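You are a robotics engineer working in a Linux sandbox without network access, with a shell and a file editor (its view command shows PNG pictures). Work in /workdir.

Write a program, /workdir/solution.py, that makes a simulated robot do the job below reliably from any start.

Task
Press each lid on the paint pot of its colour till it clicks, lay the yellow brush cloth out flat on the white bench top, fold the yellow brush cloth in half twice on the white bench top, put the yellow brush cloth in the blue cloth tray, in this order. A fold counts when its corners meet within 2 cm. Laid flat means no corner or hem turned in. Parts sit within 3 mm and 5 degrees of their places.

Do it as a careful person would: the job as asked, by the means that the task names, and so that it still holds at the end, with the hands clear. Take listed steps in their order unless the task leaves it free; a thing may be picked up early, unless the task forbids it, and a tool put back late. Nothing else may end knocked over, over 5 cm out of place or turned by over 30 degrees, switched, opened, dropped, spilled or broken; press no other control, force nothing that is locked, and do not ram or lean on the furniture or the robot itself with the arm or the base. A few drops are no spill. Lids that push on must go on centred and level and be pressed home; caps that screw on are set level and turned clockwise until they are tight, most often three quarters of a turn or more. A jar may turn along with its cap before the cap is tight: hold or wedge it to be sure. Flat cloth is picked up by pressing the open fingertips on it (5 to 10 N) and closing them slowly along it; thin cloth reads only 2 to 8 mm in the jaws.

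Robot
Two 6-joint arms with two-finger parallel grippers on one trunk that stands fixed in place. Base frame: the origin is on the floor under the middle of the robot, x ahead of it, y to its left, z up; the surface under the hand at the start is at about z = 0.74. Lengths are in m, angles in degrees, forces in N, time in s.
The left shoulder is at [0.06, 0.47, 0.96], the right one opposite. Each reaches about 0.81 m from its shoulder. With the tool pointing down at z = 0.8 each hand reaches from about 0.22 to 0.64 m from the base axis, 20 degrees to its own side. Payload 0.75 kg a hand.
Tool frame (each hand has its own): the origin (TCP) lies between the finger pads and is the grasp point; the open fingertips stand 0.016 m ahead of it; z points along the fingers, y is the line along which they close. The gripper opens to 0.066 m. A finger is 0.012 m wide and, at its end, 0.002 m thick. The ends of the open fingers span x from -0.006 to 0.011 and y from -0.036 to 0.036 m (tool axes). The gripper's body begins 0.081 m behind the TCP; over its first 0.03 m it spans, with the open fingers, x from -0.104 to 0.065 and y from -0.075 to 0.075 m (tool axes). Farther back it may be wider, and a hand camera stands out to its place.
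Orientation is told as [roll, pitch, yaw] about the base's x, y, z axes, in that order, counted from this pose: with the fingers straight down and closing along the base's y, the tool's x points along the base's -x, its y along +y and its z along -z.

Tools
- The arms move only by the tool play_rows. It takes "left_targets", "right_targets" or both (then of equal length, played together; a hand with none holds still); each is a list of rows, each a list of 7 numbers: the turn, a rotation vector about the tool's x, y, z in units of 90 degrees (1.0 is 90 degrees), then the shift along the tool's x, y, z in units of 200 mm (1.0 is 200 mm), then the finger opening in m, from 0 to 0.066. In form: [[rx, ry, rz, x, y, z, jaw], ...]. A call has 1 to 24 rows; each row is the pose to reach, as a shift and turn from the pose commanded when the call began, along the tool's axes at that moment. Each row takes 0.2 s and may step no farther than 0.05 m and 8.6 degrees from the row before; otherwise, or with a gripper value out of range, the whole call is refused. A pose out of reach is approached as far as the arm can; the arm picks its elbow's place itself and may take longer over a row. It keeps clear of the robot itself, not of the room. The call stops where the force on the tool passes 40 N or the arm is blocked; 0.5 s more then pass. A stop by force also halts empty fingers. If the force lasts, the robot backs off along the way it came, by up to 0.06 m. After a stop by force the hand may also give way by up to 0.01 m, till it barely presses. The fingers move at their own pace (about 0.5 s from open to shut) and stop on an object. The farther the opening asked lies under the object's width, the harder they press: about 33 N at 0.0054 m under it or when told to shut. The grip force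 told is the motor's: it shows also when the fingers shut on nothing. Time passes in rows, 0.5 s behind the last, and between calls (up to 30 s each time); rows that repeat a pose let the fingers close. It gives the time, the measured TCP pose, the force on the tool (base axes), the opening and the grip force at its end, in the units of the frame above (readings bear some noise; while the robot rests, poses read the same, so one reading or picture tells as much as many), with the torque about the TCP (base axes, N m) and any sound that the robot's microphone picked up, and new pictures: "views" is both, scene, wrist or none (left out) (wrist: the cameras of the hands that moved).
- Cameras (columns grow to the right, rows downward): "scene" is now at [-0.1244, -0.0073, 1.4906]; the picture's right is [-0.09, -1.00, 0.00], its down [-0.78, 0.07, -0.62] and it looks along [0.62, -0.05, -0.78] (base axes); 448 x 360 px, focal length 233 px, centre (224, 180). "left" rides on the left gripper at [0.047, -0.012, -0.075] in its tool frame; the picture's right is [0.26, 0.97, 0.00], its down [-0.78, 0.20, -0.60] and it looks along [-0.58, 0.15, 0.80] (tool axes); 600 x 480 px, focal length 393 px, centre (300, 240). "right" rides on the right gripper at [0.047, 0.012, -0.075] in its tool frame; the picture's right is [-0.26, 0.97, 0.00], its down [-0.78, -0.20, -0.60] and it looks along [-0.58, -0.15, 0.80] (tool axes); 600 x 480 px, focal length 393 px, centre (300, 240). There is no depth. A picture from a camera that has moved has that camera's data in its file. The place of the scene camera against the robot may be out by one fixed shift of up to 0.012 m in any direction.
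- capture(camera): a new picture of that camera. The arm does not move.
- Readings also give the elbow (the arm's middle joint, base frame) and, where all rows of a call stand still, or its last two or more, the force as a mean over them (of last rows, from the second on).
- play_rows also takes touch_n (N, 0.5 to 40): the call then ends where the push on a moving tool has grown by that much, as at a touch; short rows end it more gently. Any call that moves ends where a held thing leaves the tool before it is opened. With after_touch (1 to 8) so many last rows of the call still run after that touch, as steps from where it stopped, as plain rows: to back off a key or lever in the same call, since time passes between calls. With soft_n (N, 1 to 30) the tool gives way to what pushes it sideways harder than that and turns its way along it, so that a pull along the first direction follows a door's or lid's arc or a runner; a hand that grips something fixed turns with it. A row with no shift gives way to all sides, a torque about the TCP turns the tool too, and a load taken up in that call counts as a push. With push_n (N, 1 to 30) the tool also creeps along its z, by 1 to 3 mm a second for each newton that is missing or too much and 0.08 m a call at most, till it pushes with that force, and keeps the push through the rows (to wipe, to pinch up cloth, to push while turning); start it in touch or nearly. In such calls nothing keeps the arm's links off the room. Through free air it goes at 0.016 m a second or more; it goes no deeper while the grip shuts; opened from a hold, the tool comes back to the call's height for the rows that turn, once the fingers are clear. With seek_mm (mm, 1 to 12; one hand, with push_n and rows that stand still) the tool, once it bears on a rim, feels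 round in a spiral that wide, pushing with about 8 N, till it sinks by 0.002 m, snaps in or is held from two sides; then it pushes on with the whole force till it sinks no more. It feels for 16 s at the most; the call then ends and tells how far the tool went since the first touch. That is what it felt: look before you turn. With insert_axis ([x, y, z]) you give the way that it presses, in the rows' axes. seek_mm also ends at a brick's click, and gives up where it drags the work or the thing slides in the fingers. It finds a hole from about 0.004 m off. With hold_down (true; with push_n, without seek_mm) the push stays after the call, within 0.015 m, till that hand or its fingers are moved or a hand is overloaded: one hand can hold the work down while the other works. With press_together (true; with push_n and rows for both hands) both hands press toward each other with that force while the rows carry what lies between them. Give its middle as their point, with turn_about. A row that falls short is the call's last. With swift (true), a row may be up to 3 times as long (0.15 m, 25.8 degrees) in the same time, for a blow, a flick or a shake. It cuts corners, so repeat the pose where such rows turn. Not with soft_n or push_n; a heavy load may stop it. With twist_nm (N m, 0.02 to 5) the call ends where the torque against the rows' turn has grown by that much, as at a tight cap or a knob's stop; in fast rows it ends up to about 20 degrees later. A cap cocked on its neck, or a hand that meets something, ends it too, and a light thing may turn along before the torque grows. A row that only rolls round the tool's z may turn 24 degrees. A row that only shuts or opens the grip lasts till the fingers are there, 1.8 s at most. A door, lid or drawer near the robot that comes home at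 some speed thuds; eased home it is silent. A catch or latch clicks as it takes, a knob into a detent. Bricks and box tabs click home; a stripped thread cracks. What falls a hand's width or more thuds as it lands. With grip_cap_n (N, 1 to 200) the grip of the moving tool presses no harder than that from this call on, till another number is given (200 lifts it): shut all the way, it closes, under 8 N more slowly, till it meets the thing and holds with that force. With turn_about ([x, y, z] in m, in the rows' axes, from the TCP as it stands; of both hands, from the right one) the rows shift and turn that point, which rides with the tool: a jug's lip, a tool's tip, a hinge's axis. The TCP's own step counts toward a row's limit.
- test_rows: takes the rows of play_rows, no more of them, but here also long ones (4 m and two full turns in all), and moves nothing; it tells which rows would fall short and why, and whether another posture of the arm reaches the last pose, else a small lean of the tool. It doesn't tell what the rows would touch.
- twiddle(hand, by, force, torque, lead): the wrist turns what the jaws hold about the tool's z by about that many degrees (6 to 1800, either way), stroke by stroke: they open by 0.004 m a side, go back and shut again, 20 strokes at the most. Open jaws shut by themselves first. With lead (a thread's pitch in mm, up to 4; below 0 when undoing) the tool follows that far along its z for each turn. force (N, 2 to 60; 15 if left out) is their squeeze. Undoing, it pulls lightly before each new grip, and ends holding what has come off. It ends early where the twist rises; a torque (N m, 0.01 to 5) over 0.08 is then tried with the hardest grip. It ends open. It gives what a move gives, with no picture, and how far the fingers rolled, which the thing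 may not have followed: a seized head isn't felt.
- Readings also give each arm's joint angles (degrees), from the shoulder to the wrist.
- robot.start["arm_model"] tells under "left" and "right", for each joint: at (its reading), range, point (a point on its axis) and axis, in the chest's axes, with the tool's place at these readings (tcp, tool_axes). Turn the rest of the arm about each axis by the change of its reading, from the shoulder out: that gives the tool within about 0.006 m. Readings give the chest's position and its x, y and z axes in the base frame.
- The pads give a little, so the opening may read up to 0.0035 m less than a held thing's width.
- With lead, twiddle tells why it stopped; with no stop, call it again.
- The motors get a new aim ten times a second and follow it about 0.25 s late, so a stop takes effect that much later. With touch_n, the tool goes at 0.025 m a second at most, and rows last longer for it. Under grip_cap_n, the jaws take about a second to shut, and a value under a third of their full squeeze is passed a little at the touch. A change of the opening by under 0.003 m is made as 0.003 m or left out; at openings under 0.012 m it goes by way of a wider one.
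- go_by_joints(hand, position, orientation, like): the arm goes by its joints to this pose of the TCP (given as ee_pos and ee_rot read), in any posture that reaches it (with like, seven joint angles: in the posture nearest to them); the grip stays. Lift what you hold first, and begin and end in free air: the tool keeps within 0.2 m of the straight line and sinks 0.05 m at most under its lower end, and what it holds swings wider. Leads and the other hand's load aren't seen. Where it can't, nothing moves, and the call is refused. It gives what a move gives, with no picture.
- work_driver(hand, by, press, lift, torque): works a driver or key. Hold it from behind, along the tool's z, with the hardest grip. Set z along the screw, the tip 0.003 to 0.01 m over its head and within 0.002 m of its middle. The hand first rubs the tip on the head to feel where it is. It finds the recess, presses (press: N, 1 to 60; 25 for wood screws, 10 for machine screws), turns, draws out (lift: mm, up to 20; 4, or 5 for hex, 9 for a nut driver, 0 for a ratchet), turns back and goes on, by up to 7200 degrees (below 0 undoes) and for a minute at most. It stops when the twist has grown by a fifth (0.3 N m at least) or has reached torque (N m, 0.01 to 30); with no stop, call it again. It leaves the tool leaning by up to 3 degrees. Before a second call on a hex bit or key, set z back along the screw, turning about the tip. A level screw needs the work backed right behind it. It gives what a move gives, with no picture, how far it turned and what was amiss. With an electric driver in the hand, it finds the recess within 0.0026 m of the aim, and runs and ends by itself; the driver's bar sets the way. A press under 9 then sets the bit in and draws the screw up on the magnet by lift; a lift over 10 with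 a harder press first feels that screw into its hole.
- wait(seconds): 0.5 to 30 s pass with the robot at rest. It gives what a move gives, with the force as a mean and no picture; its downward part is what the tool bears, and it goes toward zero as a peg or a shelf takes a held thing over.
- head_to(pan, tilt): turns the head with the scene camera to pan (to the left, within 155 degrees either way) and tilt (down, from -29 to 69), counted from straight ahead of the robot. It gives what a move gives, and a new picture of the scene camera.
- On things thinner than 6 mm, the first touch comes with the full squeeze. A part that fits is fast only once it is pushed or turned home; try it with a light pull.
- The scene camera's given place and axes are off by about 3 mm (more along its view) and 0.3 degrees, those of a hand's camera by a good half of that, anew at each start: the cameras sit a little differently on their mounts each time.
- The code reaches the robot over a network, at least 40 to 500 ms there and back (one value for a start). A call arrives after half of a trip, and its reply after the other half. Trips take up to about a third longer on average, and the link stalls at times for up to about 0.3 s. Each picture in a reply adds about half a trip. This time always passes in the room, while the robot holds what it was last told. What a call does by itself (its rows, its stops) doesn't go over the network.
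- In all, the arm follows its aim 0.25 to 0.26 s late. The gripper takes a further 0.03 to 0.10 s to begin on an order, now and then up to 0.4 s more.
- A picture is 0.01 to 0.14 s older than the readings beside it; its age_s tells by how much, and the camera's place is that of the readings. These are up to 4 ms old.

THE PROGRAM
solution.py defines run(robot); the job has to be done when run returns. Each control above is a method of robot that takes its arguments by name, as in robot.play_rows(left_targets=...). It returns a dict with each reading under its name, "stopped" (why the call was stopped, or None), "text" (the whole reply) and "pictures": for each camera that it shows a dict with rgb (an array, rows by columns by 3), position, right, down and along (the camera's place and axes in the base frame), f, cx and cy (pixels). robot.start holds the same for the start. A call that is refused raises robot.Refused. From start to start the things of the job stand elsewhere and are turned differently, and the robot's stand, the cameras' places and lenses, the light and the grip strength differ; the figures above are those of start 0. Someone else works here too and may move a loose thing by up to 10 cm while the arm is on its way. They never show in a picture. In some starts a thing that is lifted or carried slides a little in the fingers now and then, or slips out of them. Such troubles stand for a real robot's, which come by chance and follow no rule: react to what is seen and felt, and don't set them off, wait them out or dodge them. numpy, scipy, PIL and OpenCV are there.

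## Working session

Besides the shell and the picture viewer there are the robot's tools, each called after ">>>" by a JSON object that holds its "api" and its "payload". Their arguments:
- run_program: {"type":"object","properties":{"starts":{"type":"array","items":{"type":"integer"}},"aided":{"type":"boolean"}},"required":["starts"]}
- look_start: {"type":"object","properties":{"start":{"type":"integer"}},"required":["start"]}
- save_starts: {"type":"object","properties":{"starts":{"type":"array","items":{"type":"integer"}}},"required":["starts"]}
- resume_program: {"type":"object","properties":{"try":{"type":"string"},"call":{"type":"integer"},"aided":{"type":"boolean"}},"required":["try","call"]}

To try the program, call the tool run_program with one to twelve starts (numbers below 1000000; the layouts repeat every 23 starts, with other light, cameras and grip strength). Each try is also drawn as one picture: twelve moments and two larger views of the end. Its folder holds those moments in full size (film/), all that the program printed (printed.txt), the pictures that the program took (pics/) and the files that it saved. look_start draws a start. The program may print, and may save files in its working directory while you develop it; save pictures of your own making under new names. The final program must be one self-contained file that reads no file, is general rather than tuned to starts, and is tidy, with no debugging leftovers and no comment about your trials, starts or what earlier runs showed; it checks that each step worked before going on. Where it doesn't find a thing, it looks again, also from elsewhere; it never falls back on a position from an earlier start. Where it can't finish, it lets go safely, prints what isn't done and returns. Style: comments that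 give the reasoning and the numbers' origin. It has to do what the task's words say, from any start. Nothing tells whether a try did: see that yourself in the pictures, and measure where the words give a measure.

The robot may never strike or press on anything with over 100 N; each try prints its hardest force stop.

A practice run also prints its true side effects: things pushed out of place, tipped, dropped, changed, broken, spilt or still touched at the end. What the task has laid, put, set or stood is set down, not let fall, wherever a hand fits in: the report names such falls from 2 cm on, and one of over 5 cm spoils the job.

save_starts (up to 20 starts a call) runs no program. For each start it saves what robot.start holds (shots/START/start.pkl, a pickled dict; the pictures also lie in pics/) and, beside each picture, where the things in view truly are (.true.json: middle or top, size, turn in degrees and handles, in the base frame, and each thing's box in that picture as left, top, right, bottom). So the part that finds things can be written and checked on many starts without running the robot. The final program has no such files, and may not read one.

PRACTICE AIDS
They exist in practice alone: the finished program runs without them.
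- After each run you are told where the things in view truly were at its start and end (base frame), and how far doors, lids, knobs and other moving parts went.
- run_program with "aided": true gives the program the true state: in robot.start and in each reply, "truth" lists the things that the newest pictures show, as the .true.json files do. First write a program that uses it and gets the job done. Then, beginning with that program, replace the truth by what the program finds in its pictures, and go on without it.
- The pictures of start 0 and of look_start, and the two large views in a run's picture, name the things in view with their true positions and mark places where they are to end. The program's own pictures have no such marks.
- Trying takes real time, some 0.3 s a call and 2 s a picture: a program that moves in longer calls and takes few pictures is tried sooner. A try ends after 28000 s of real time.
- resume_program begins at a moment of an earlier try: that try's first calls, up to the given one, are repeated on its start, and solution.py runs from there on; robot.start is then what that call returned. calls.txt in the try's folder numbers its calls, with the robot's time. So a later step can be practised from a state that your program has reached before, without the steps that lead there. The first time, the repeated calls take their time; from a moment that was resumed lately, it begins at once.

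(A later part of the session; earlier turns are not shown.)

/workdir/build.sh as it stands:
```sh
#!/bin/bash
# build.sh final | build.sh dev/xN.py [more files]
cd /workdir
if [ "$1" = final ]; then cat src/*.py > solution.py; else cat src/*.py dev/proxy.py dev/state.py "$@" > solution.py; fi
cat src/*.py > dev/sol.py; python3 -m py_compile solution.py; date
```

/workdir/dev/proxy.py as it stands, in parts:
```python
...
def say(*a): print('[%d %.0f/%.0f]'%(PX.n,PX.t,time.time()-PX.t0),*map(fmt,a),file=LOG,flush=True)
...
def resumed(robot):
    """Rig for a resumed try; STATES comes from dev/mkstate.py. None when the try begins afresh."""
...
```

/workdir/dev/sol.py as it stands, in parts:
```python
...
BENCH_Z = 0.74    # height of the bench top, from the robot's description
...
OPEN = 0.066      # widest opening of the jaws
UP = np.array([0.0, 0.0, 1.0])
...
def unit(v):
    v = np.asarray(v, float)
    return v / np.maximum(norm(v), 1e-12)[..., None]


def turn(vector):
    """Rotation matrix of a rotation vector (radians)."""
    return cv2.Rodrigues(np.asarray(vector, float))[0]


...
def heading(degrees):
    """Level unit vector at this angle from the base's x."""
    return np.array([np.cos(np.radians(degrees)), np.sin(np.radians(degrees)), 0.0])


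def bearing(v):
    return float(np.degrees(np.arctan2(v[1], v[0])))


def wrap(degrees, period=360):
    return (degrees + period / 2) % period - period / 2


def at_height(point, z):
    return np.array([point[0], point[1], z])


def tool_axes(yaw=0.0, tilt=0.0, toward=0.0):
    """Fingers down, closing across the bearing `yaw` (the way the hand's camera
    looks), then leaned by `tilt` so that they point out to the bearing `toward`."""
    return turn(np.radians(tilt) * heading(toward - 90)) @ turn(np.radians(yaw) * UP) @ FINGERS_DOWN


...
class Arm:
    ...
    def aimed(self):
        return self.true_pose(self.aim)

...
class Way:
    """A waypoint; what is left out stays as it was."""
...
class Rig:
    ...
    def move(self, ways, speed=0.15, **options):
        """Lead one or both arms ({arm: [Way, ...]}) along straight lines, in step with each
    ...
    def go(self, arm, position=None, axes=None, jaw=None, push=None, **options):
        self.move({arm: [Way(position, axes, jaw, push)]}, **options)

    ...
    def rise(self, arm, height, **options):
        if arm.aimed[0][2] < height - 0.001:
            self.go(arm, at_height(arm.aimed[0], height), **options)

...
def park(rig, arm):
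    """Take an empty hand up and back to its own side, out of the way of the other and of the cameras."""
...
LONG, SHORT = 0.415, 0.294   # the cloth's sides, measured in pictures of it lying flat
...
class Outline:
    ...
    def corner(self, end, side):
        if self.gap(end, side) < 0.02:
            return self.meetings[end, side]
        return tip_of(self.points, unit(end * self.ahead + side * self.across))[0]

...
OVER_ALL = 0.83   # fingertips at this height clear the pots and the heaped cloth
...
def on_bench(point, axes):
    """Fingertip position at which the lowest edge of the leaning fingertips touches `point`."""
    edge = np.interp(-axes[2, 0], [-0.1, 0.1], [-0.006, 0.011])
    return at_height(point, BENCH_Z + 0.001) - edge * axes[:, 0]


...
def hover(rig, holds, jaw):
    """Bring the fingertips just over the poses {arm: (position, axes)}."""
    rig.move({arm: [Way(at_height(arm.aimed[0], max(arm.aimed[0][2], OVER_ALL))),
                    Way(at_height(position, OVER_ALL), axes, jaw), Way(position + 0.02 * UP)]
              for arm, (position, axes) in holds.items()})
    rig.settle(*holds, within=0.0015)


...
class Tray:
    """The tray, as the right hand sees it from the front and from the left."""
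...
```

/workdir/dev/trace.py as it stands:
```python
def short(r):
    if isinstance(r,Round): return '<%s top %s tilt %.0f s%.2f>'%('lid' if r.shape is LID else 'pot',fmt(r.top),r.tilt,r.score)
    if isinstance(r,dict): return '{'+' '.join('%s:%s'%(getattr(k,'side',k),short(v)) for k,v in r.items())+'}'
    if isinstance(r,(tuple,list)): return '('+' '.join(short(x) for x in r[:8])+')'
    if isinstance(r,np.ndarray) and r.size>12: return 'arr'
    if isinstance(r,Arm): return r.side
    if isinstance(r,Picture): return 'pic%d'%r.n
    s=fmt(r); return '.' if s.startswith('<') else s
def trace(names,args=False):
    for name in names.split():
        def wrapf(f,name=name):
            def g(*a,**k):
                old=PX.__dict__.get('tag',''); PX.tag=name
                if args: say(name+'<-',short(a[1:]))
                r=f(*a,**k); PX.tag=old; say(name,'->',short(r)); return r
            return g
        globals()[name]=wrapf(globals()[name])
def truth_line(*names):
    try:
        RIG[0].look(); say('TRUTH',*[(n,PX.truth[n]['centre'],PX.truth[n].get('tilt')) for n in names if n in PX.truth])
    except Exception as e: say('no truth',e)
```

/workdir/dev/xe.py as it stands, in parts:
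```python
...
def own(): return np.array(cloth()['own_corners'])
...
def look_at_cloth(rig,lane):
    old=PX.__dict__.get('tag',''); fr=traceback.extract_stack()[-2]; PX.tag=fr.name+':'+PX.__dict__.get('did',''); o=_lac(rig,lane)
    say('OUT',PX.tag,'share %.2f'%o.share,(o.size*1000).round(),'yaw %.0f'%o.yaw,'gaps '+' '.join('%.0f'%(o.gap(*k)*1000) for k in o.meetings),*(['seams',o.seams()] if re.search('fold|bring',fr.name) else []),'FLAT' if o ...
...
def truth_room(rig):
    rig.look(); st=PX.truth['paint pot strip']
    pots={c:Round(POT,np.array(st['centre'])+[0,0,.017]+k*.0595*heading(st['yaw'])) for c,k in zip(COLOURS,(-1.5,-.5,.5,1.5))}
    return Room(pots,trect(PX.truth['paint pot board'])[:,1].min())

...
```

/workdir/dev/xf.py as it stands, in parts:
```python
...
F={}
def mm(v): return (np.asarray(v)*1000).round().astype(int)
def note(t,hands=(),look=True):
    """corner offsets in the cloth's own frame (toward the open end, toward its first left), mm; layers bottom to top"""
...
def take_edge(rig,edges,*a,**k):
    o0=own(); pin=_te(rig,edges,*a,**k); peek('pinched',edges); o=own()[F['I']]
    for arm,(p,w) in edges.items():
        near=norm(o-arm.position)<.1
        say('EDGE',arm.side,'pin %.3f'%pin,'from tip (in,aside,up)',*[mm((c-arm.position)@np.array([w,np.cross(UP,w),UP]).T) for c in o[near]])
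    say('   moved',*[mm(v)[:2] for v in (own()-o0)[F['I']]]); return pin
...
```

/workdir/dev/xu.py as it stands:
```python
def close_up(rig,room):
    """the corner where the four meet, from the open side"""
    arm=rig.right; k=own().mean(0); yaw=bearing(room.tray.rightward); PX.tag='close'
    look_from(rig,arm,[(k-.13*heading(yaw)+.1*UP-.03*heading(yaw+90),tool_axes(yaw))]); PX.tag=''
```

```bash
cd /workdir
cat > dev/x25.py <<'E'
trace('')
def again(rig):
    room=truth_room(rig); o=look_at_cloth(rig,room.lane-.08); t=PX.truth['cloth tray']
    room.tray=Tray.__new__(Tray); room.tray.middle=np.array(t['top']); room.tray.rightward=heading(wrap(t['yaw']-90,180)-90)
    F.update(I=list(np.argsort(own()[:,2])),stage=2,rot=o.yaw); note('begin',look=False); return room,o
def main(robot):
    rig=resumed(robot); room,o=again(rig); arm,tray=rig.right,room.tray; way=tray.rightward
    park(rig,rig.left)
    a,b=o.corner(1,-1),o.corner(-1,-1); e=unit(b-a)
    if T.get('press'):
        for d in (.045,.15):
            p=a+d*e+.012*o.across; ax=tool_axes(bearing(-way)); ax=tool_axes(bearing(e)+90+180*(heading(bearing(e)+90)[1]<0))
            hover(rig,{arm:(on_bench(p,ax)+.012*UP,ax)},OPEN); rig.move({arm:[Way(on_bench(p,ax)+.005*UP),Way(push=-10*UP),Way(push=0*UP),Way(on_bench(p,ax)+.04*UP)]},speed=.04)
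        note('pressed'); o=look_at_cloth(rig,room.lane-.08); park(rig,rig.left); a,b=o.corner(1,-1),o.corner(-1,-1)
    p=a+T['at']*e
    take_edge(rig,{arm:(p,o.across)},4,pins=T.get('pins',(.03,.036,.042)))
    end=tray.middle+(SHORT/4-.025)*way+(p-(a+b)/2); s=arm.aimed[0]; D=(end-s)@way; axes=tool_axes(bearing(way)+90)
    def at(d,h,tilt=0): return Way(at_height(end-d*way,BENCH_Z+h),turn(np.radians(tilt)*np.cross(way,UP))@axes)
    note('pinched D %.3f'%D,look=False)
    for k,w in enumerate(T['path'](D)):
        rig.move({arm:[at(*w)]},speed=T.get('speed',.06)); note('tow%d'%k)
    rig.go(arm,arm.aimed[0]+.025*way,jaw=.05,speed=.04); rig.rise(arm,OVER_ALL); note('opened'); say('TRAY',PX.truth['cloth tray']['top'])
    close_up(rig,room)
E
cat > dev/T.py <<'E'
T=dict(at=.06,path=lambda D:[(D-.02,.049),(D-.09,.049),(D-.16,.049),(.03,.049),(0,.014)])
E
./build.sh dev/trace.py dev/cache.py dev/xe.py dev/xf.py dev/xu.py dev/x25.py dev/T.py
```

```text
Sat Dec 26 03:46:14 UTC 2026
```

>>> {"api": "resume_program", "payload": {"try": "030_start0", "call": 209, "aided": true}}

```text
start 0: the program ran to its end; ended at 462 s after 36 calls; force stops 0; side effects: none; picture: runs/034_start0/film.png
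truly, at the start (base frame, m): paint pot strip middle [0.441, 0.382, 0.765], turned -73.0 degrees; blue pot lid middle [0.354, 0.2, 0.754], turned 95.0 degrees; green pot lid middle [0.365, 0.109, 0.754], turned -119.0 degrees; red pot lid middle [0.316, 0.373, 0.751], turned 53.0 degrees; black pot lid middle [0.347, 0.267, 0.754], turned 95.0 degrees; yellow brush cloth middle [0.495, -0.048, 0.763], its own corners [[0.417, -0.129, 0.741], [0.49, -0.067, 0.741], [0.587, 0.026, 0.747], [0.415, -0.086, 0.757]], 22% lying open; white bench top top [0.6, -0.23, 0.74], turned -90.0 degrees; cloth tray top [0.457, -0.447, 0.744], turned -116.0 degrees; paint pot board middle [0.395, 0.238, 0.744], turned -85.0 degrees
truly, at the end (base frame, m): paint pot strip middle [0.441, 0.382, 0.765], turned -73.0 degrees; blue pot lid middle [0.354, 0.2, 0.754], turned 95.0 degrees; green pot lid middle [0.365, 0.109, 0.754], turned -119.0 degrees; red pot lid middle [0.316, 0.373, 0.751], turned 53.0 degrees; black pot lid middle [0.347, 0.267, 0.754], turned 95.0 degrees; yellow brush cloth middle [0.441, -0.466, 0.748], its own corners [[0.559, -0.487, 0.752], [0.563, -0.457, 0.746], [0.56, -0.454, 0.748], [0.553, -0.449, 0.745]], 28% lying open; white bench top top [0.6, -0.23, 0.74], turned -90.0 degrees; cloth tray top [0.443, -0.474, 0.744], turned -115.0 degrees; blue cloth tray middle [0.443, -0.474, 0.752], turned -115.0 degrees; paint pot board middle [0.395, 0.238, 0.744], turned -85.0 degrees
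```

```bash
cd /workdir && RE="F2|PINCH|SETB|Error|TRAY" dev/sm 034 0; cat > dev/T.py <<'E'
T=dict(at=.104,path=lambda D:[(D+.005,.075),(D-.07,.085),(D-.15,.085),(.04,.075),(.015,.04),(0,.014)])
E
./build.sh dev/trace.py dev/cache.py dev/xe.py dev/xf.py dev/xu.py dev/x25.py dev/T.py
```

```text
== 0
218 415s F2 begin [7 2] [14 1] [12 -5] z [ 1 3 4 15] max 14/19 at [ 645 -232] open 0.27 top 0.767
226 437s PINCH take_edge [2.7]
228 437s F2 pinched D 0.246 [5 3] [12 2] [ 20 -15] z [ 1 3 1 10] max 25/27 at [ 650 -229] open 0.25 top 0.776
230 440s F2 tow0 [6 3] [13 1] [ 18 -22] z [ 1 3 1 10] max 29/30 at [ 640 -261] open 0.24 top 0.805
232 442s F2 tow1 [7 2] [12 0] [ 18 -24] z [1 3 1 8] max 30/30 at [ 614 -324] open 0.24 top 0.805
234 445s F2 tow2 [8 4] [12 2] [ 21 -22] z [ 3 9 12 38] max 30/46 at [ 585 -389] open 0.24 top 0.806
236 448s F2 tow3 [ 8 -2] [12 -4] [ 20 -34] z [ 5 7 6 12] max 39/40 at [ 563 -439] open 0.24 top 0.807
238 450s F2 tow4 [ 7 -1] [12 -3] [ 21 -31] z [ 5 8 6 12] max 37/38 at [ 553 -450] open 0.26 top 0.775
241 455s F2 opened [ 8 -2] [12 -3] [ 22 -32] z [ 5 8 6 12] max 38/39 at [ 553 -449] open 0.28 top 0.766
241 455s TRAY [0.443, -0.474, 0.744]
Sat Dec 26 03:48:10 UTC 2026
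```

>>> {"api": "resume_program", "payload": {"try": "030_start0", "call": 209, "aided": true}}

```text
start 0: the program ran to its end; ended at 463 s after 37 calls; force stops 0; side effects: none; picture: runs/035_start0/film.png
truly, at the start (base frame, m): paint pot strip middle [0.441, 0.382, 0.765], turned -73.0 degrees; blue pot lid middle [0.354, 0.2, 0.754], turned 95.0 degrees; green pot lid middle [0.365, 0.109, 0.754], turned -119.0 degrees; red pot lid middle [0.316, 0.373, 0.751], turned 53.0 degrees; black pot lid middle [0.347, 0.267, 0.754], turned 95.0 degrees; yellow brush cloth middle [0.495, -0.048, 0.763], its own corners [[0.417, -0.129, 0.741], [0.49, -0.067, 0.741], [0.587, 0.026, 0.747], [0.415, -0.086, 0.757]], 22% lying open; white bench top top [0.6, -0.23, 0.74], turned -90.0 degrees; cloth tray top [0.457, -0.447, 0.744], turned -116.0 degrees; paint pot board middle [0.395, 0.238, 0.744], turned -85.0 degrees
truly, at the end (base frame, m): paint pot strip middle [0.441, 0.382, 0.765], turned -73.0 degrees; blue pot lid middle [0.354, 0.2, 0.754], turned 95.0 degrees; green pot lid middle [0.365, 0.109, 0.754], turned -119.0 degrees; red pot lid middle [0.316, 0.373, 0.751], turned 53.0 degrees; black pot lid middle [0.347, 0.267, 0.754], turned 95.0 degrees; yellow brush cloth middle [0.432, -0.466, 0.748], its own corners [[0.547, -0.465, 0.758], [0.553, -0.444, 0.745], [0.55, -0.441, 0.747], [0.544, -0.439, 0.745]], 27% lying open; white bench top top [0.6, -0.23, 0.74], turned -90.0 degrees; cloth tray top [0.443, -0.474, 0.744], turned -115.0 degrees; blue cloth tray middle [0.443, -0.474, 0.752], turned -115.0 degrees; paint pot board middle [0.395, 0.238, 0.744], turned -85.0 degrees
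```

```bash
cd /workdir && RE="F2|PINCH|SETB|Error|TRAY" dev/sm 035 0; cat > dev/T.py <<'E'
T=dict(at=.104,press=1,path=lambda D:[(D-.02,.049),(D-.09,.049),(D-.16,.049),(.03,.049),(0,.014)])
E
./build.sh dev/trace.py dev/cache.py dev/xe.py dev/xf.py dev/xu.py dev/x25.py dev/T.py
```

```text
== 0
218 415s F2 begin [7 2] [14 1] [12 -5] z [ 1 3 4 15] max 14/19 at [ 645 -232] open 0.27 top 0.767
225 435s PINCH take_edge [3]
227 435s F2 pinched D 0.246 [7 2] [13 1] [ 12 -11] z [ 1 3 2 17] max 16/23 at [ 654 -234] open 0.24 top 0.779
229 438s F2 tow0 [6 1] [13 -1] [ 10 -12] z [ 1 3 2 13] max 16/20 at [ 637 -259] open 0.2 top 0.834
231 441s F2 tow1 [6 1] [13 -1] [ 11 -11] z [ 1 3 2 12] max 16/19 at [ 599 -324] open 0.18 top 0.845
233 444s F2 tow2 [6 3] [10 -1] [12 -9] z [ 1 3 4 41] max 15/43 at [ 572 -380] open 0.21 top 0.846
235 447s F2 tow3 [7 1] [12 -1] [ 12 -21] z [ 5 7 5 16] max 24/26 at [ 547 -433] open 0.2 top 0.836
237 449s F2 tow4 [6 1] [10 -1] [ 12 -24] z [ 5 7 5 21] max 27/31 at [ 547 -434] open 0.24 top 0.801
239 451s F2 tow5 [7 1] [12 -1] [ 14 -23] z [ 5 7 5 19] max 27/31 at [ 544 -438] open 0.25 top 0.777
242 456s F2 opened [6 1] [10 -1] [ 14 -22] z [ 5 7 5 18] max 26/29 at [ 544 -439] open 0.27 top 0.768
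242 456s TRAY [0.443, -0.474, 0.744]
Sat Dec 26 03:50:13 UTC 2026
```

>>> {"api": "resume_program", "payload": {"try": "030_start0", "call": 209, "aided": true}}

```text
start 0: the program ran to its end; ended at 495 s after 53 calls; force stops 0; side effects: none; picture: runs/036_start0/film.png
truly, at the start (base frame, m): paint pot strip middle [0.441, 0.382, 0.765], turned -73.0 degrees; blue pot lid middle [0.354, 0.2, 0.754], turned 95.0 degrees; green pot lid middle [0.365, 0.109, 0.754], turned -119.0 degrees; red pot lid middle [0.316, 0.373, 0.751], turned 53.0 degrees; black pot lid middle [0.347, 0.267, 0.754], turned 95.0 degrees; yellow brush cloth middle [0.495, -0.048, 0.763], its own corners [[0.417, -0.129, 0.741], [0.49, -0.067, 0.741], [0.587, 0.026, 0.747], [0.415, -0.086, 0.757]], 22% lying open; white bench top top [0.6, -0.23, 0.74], turned -90.0 degrees; cloth tray top [0.457, -0.447, 0.744], turned -116.0 degrees; paint pot board middle [0.395, 0.238, 0.744], turned -85.0 degrees
truly, at the end (base frame, m): paint pot strip middle [0.441, 0.382, 0.765], turned -73.0 degrees; blue pot lid middle [0.354, 0.2, 0.754], turned 95.0 degrees; green pot lid middle [0.365, 0.109, 0.754], turned -119.0 degrees; red pot lid middle [0.316, 0.373, 0.751], turned 53.0 degrees; black pot lid middle [0.347, 0.267, 0.754], turned 95.0 degrees; yellow brush cloth middle [0.429, -0.461, 0.748], its own corners [[0.547, -0.448, 0.754], [0.548, -0.43, 0.746], [0.544, -0.428, 0.747], [0.538, -0.426, 0.745]], 27% lying open; white bench top top [0.6, -0.23, 0.74], turned -90.0 degrees; cloth tray top [0.443, -0.474, 0.744], turned -115.0 degrees; blue cloth tray middle [0.443, -0.474, 0.752], turned -115.0 degrees; paint pot board middle [0.395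, 0.238, 0.744], turned -85.0 degrees
```

```bash
cd /workdir && RE="F2|PINCH|SETB|Error|TRAY" dev/sm 036 0
```

```text
== 0
218 415s F2 begin [7 2] [14 1] [12 -5] z [ 1 3 4 15] max 14/19 at [ 645 -232] open 0.27 top 0.767
230 444s F2 pressed [7 2] [13 2] [11 -6] z [ 1 3 3 15] max 14/19 at [ 645 -233] open 0.27 top 0.765
243 470s PINCH take_edge [3]
245 470s F2 pinched D 0.241 [7 1] [12 0] [ 9 -8] z [ 1 3 2 15] max 12/18 at [ 653 -240] open 0.24 top 0.782
247 473s F2 tow0 [7 2] [13 1] [10 -7] z [ 1 3 2 14] max 13/17 at [ 630 -257] open 0.22 top 0.811
249 476s F2 tow1 [7 2] [13 1] [11 -6] z [ 1 3 2 14] max 13/18 at [ 597 -307] open 0.23 top 0.811
251 478s F2 tow2 [7 2] [10 2] [13 1] z [ 1 4 4 32] max 13/34 at [ 568 -379] open 0.22 top 0.813
253 481s F2 tow3 [6 2] [10 2] [ 17 -12] z [ 5 7 6 13] max 21/22 at [ 543 -414] open 0.22 top 0.812
255 483s F2 tow4 [6 1] [11 1] [ 16 -13] z [ 5 7 6 13] max 21/22 at [ 538 -427] open 0.25 top 0.779
258 488s F2 opened [6 1] [11 1] [ 17 -16] z [ 5 7 6 14] max 24/25 at [ 538 -426] open 0.27 top 0.767
258 488s TRAY [0.443, -0.474, 0.744]
```

```bash
cd /workdir && ls && wc -l src/*.py
```

```text
__pycache__
build.sh
dev
pics
runs
shots
solution.py
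src
start0
   200 src/00_head.py
   359 src/10_arm.py
   145 src/20_calib.py
   185 src/30_round.py
   208 src/40_lids.py
    94 src/50_see.py
    84 src/52_outline.py
   163 src/55_hold.py
   146 src/57_room.py
   208 src/60_unfold.py
   123 src/70_flat.py
   197 src/80_fold.py
    48 src/90_run.py
  2160 total
```

```bash
cd /workdir && cat src/80_fold.py
```

```text
# ---------------------------------------------------------------- folding, and into the tray

FOLD_EDGE = 0.28   # x of the first fold
PIN = 0.042        # this much cloth doubles up cleanly between the jaws
EDGE_FORCE = 12.0
INSET = 0.02       # from a corner to the fingers; a longer end flops over
SWEEP_JAW = 0.036
K_INSET = 0.055


def take_edge(rig, edges, layers, lean=0, pins=(PIN, PIN - 0.005, PIN + 0.005)):
    """At each of {arm: (point of an edge, way into the cloth)} one fingertip pins the cloth, and the other
    comes down outside it and shoves the edge up against the first. That takes all layers, and a known length."""
    thickness = LAYER * (layers - 1)   # the wrist gives by one layer's
    for pin in pins:
        pin, holds = pin + thickness, {}
        opening = pin + 0.012
        for arm, (point, inward) in edges.items():
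            position, axes = grip_along(arm, point + (pin - opening / 2) * inward, inward, leans=range(lean, 45, 5))
            holds[arm] = position + thickness / 2 * UP, turn(thickness / opening * np.cross(inward, UP)) @ axes
        pinch(rig, holds, EDGE_FORCE, opening, {arm: inward for arm, (_, inward) in edges.items()})
        # Jaws that stay wide have jammed on cloth that lies across them, and would lose it.
        if all(holding(arm, 0.001) and arm.width < 0.005 + LAYER * layers for arm in edges):
            return pin
        rig.move({arm: [Way(*holds[arm], opening)] for arm in edges}, speed=0.06)
    raise Setback("an edge escapes the fingers")


def between(arm, first, second, share):
    """The axes this share of the way from those of one pose to those of another."""
    numbers = (1 - share) * arm.as_numbers(*first, 0, 0) + share * arm.as_numbers(*second, 0, 0)
    return turn(numbers[3:6]) @ turn(numbers[6] * UP) @ FINGERS_DOWN


def lay_edge(rig, places, path):
    """Carry the held edge to {arm: (point, axes)}, by a path of (share of the way, height)."""
    ways = {}
    for arm, (point, axes) in places.items():
        start, end = arm.aimed, (on_bench(point, axes), axes)
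        ways[arm] = [Way(at_height(start[0] + share * (end[0] - start[0]), end[0][2] + height),
                         between(arm, start, end, share)) for share, height in path]
    rig.move(ways, speed=0.08)
    rig.settle(*places, within=0.002)
    still_held(*places)


def rear_finger(arm, point, axes, way, height):
    """The waypoint that has the rear one of the opened fingertips `height` over `point`, slanted like a chisel."""
    axes = arm.leaned_to_reach(point + (SWEEP_JAW / 2 + 0.01) * way, turn(np.radians(12) * np.cross(way, UP)) @ axes)
    if axes is None:
        raise Setback("the cloth is out of reach")
    forward = axes[:, 1] * np.sign(axes[:, 1] @ way)
    return Way(on_bench(point, axes) + SWEEP_JAW / 2 * forward + (height - 0.001) * UP, axes, SWEEP_JAW)


def roll_out(rig, places, way, layers):
    """Let go of a carried edge. It is curled back on itself, so the finger behind it stays low and rolls it out."""
    height = layers * LAYER + 0.003

    def sweep(*distances, **options):
        rig.move({arm: [rear_finger(arm, point + distance * way, axes, way, height) for distance in distances]
                  for arm, (point, axes) in places.items()}, speed=0.04, **options)
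    sweep(0.0)
    rig.settle(*places)
    sweep(0.03, 0.05)
    rig.move({arm: [Way(arm.aimed[0] + 0.07 * UP)] for arm in places}, speed=0.08)


def far_corners(rig, lane):
    """With the near hem lifted, each hand sees the far corner of the other side past its shut fingers."""
    rig.wait()
    corners = {}
    for arm in rig.arms:
        guess = np.array([FOLD_EDGE + LONG / 2, lane + arm.sign * SHORT / 2, BENCH_Z])
        window = (abs(PLAN.everywhere() - guess) < 0.075).all(-1)
        points = spots(largest(cloth_plan([rig.look(rig.other(arm))], lead=0.2)[0] & window))
        if len(points) < 100:
            raise Setback("a corner isn't where it was")
        corners[arm] = tip_of(points, unit(AHEAD + arm.sign * LEFT))[0] + 0.003 * (AHEAD + arm.sign * LEFT)
    return corners


def take_hem(rig, outline, layers, insets):
    """Take the near edge by both ends. Returns the length that is doubled up, and the hands' stance."""
    along = unit(outline.corner(-1, 1) - outline.corner(-1, -1))
    points = {arm: outline.corner(-1, arm.sign) - arm.sign * inset * along for arm, inset in zip(rig.arms, insets)}
    apart = norm(points[rig.left] - points[rig.right])
    lean = int(np.interp(apart, [0.12, 0.17, 0.2], [30, 20, 15]))   # keeps the hands' bodies 1 cm apart
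    pin = take_edge(rig, {arm: (point, np.cross(along, UP)) for arm, point in points.items()}, layers, lean)
    return pin, apart, lean


def facing_along(stance, way):
    return turned(stance, turn(np.radians(bearing(way)) * UP))


def lay_hem(rig, middle, way, stance, path, layers):
    """Carry the held edge over, so that the fingers are on either side of `middle`, and let go of it."""
    places = {arm: (middle + offset, axes) for arm, (offset, axes) in facing_along(stance, way).items()}
    lay_edge(rig, places, path)
    roll_out(rig, places, way, layers)


def fold_first(rig, outline, lane):
    """Fold the near end onto the far one. Returns the new outline."""
    pin, apart, lean = take_hem(rig, outline, 1, (INSET, INSET))
    # Lifting the hem this high draws the far one in to where the packet is to end.
    lead(rig, *(([FOLD_EDGE + ahead, lane, BENCH_Z + height], abreast(rig, apart, inward))
                for ahead, height, inward in ((0.005, 0.07, 15), (-0.005, 0.145, 20), (-0.007, 0.24, 28))), speed=0.08)
    corners = far_corners(rig, lane)
    far, way = (corners[rig.left] + corners[rig.right]) / 2, np.cross(unit(corners[rig.left] - corners[rig.right]), UP)
    # The hem goes over low, so that the fold forms behind its place and is rolled forward. One that
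    # forms ahead of it stays there and leaves the top too long.
    lead(rig, (far - (LONG / 2 + 0.01) * way + 0.15 * UP, facing_along(abreast(rig, apart, 20), way)), speed=0.08)
    lay_hem(rig, far - (pin - 0.005) * way, way, abreast(rig, apart, lean),
            [(0.17, 0.12), (0.47, 0.098), (0.75, 0.058), (0.91, 0.025), (1, 0.007)], 2)
    return look_at_cloth(rig, lane)


def check_fold(outline, size, seams):
    """A top layer that is 2 cm too long or too short makes the packet 1 cm longer, and one that is turned back shows."""
    excess = outline.size - size
    if excess.max() > 0.0065 or excess.min() < -0.01 or outline.seams() > seams:
        raise Setback("the corners of a fold don't meet")


def twirl(rig, stations):
    """Slide and turn the packet under the open fingertips of the right hand, through stations of (middle, angle)."""
    arm = rig.right
    park(rig, rig.left)
    for yaw in (0, 90, -90):
        path = [next(grips(arm, middle, [yaw + angle]), None) for middle, angle in stations]
        if all(path):
            return drag(rig, {arm: path}, 6.0, OPEN)
    raise Setback("the cloth is out of reach")


def turn_half_fold(rig, outline, room):
    """Turn the packet to the right, which brings a short edge to the hands. It ends as far left as there is
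    room and 3 degrees short of a quarter turn, for the left hand's reach. Returns the new outline."""
    stations = []
    for share, angle in zip(np.linspace(0, 1, 7), np.linspace(outline.yaw, -87, 7)):
        reach = abs(np.array([heading(angle), heading(angle + 90)]).T) @ outline.size / 2
        goal = np.array([NEAR_EDGE - 0.005 + reach[0], min(room.left - 0.012 + 0.008 * share, 0.095) - reach[1], BENCH_Z])
        stations.append((outline.middle + min(3 * share, 1) * (goal - outline.middle), angle))
    twirl(rig, stations)
    return look_at_cloth(rig, room.lane)


def fold_second(rig, outline, lane):
    """Fold the near edge onto the far one once more, minding the right end, where the four corners meet."""
    pin, apart, lean = take_hem(rig, outline, 2, (0.016, K_INSET))
    along = unit(outline.corner(1, 1) - outline.corner(1, -1))
    way = np.cross(along, UP)
    middle = outline.corner(1, -1) + (K_INSET + apart / 2) * along - pin * way
    lay_hem(rig, middle, way, abreast(rig, apart, lean),
            [(0.1, 0.045), (0.3, 0.085), (0.52, 0.1), (0.75, 0.08), (0.93, 0.045), (1, 0.012)], 4)
    return look_at_cloth(rig, lane)


def bring_to_tray(rig, outline, room):
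    """Turn the packet back and slide it up to the tray, with the second fold facing it."""
    tray = room.tray
    goal = at_height(tray.middle - (TRAY_SIZE[0] / 2 + 0.045 + SHORT / 4) * tray.rightward, BENCH_Z)
    twirl(rig, [(outline.middle + share * (goal - outline.middle), angle) for share, angle in
                zip(np.linspace(0, 1, 7), np.linspace(outline.yaw, bearing(-tray.rightward), 7))])
    return look_at_cloth(rig, room.lane - 0.08)


def tow(rig, end, way):
    arm, axes = rig.right, tool_axes(bearing(way) + 90)
    rig.move({arm: [Way(at_height(arm.aimed[0] + 0.02 * way, TRAY_RIM + 0.025)), Way(at_height(end - 0.03 * way, TRAY_RIM + 0.025), axes),
                    Way(at_height(end, TRAY_FLOOR + 5 * LAYER))]}, speed=0.06)


def let_go_in_tray(rig, way):
    """Open toward the fold."""
    arm = rig.right
    rig.go(arm, arm.aimed[0] + 0.025 * way, jaw=0.05, speed=0.04)
    rig.rise(arm, OVER_ALL)


def put_in_tray(rig, outline, room):
    """Tow the packet over the rim by its second fold, which holds all four layers together."""
    arm, tray = rig.right, room.tray
    park(rig, rig.left)
    take_edge(rig, {arm: ((outline.corner(1, -1) + outline.corner(-1, -1)) / 2, outline.across)}, 4, pins=(0.03, 0.036, 0.042))
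    # The fold stands up between the jaws, which takes 2 cm off the packet's width.
    tow(rig, tray.middle + (SHORT / 4 - 0.025) * tray.rightward, tray.rightward)
    still_held(arm)
    let_go_in_tray(rig, tray.rightward)
    room.tray = Tray(rig)
    packet = Outline(cloth_plan(room.tray.pictures, TRAY_FLOOR + 0.006)[0], room.tray.pictures)
    if room.tray.inside(packet.points).min() < 0 or abs(packet.share / outline.share - 1) > 0.2:
        raise Setback("the cloth doesn't lie folded in the tray")
```

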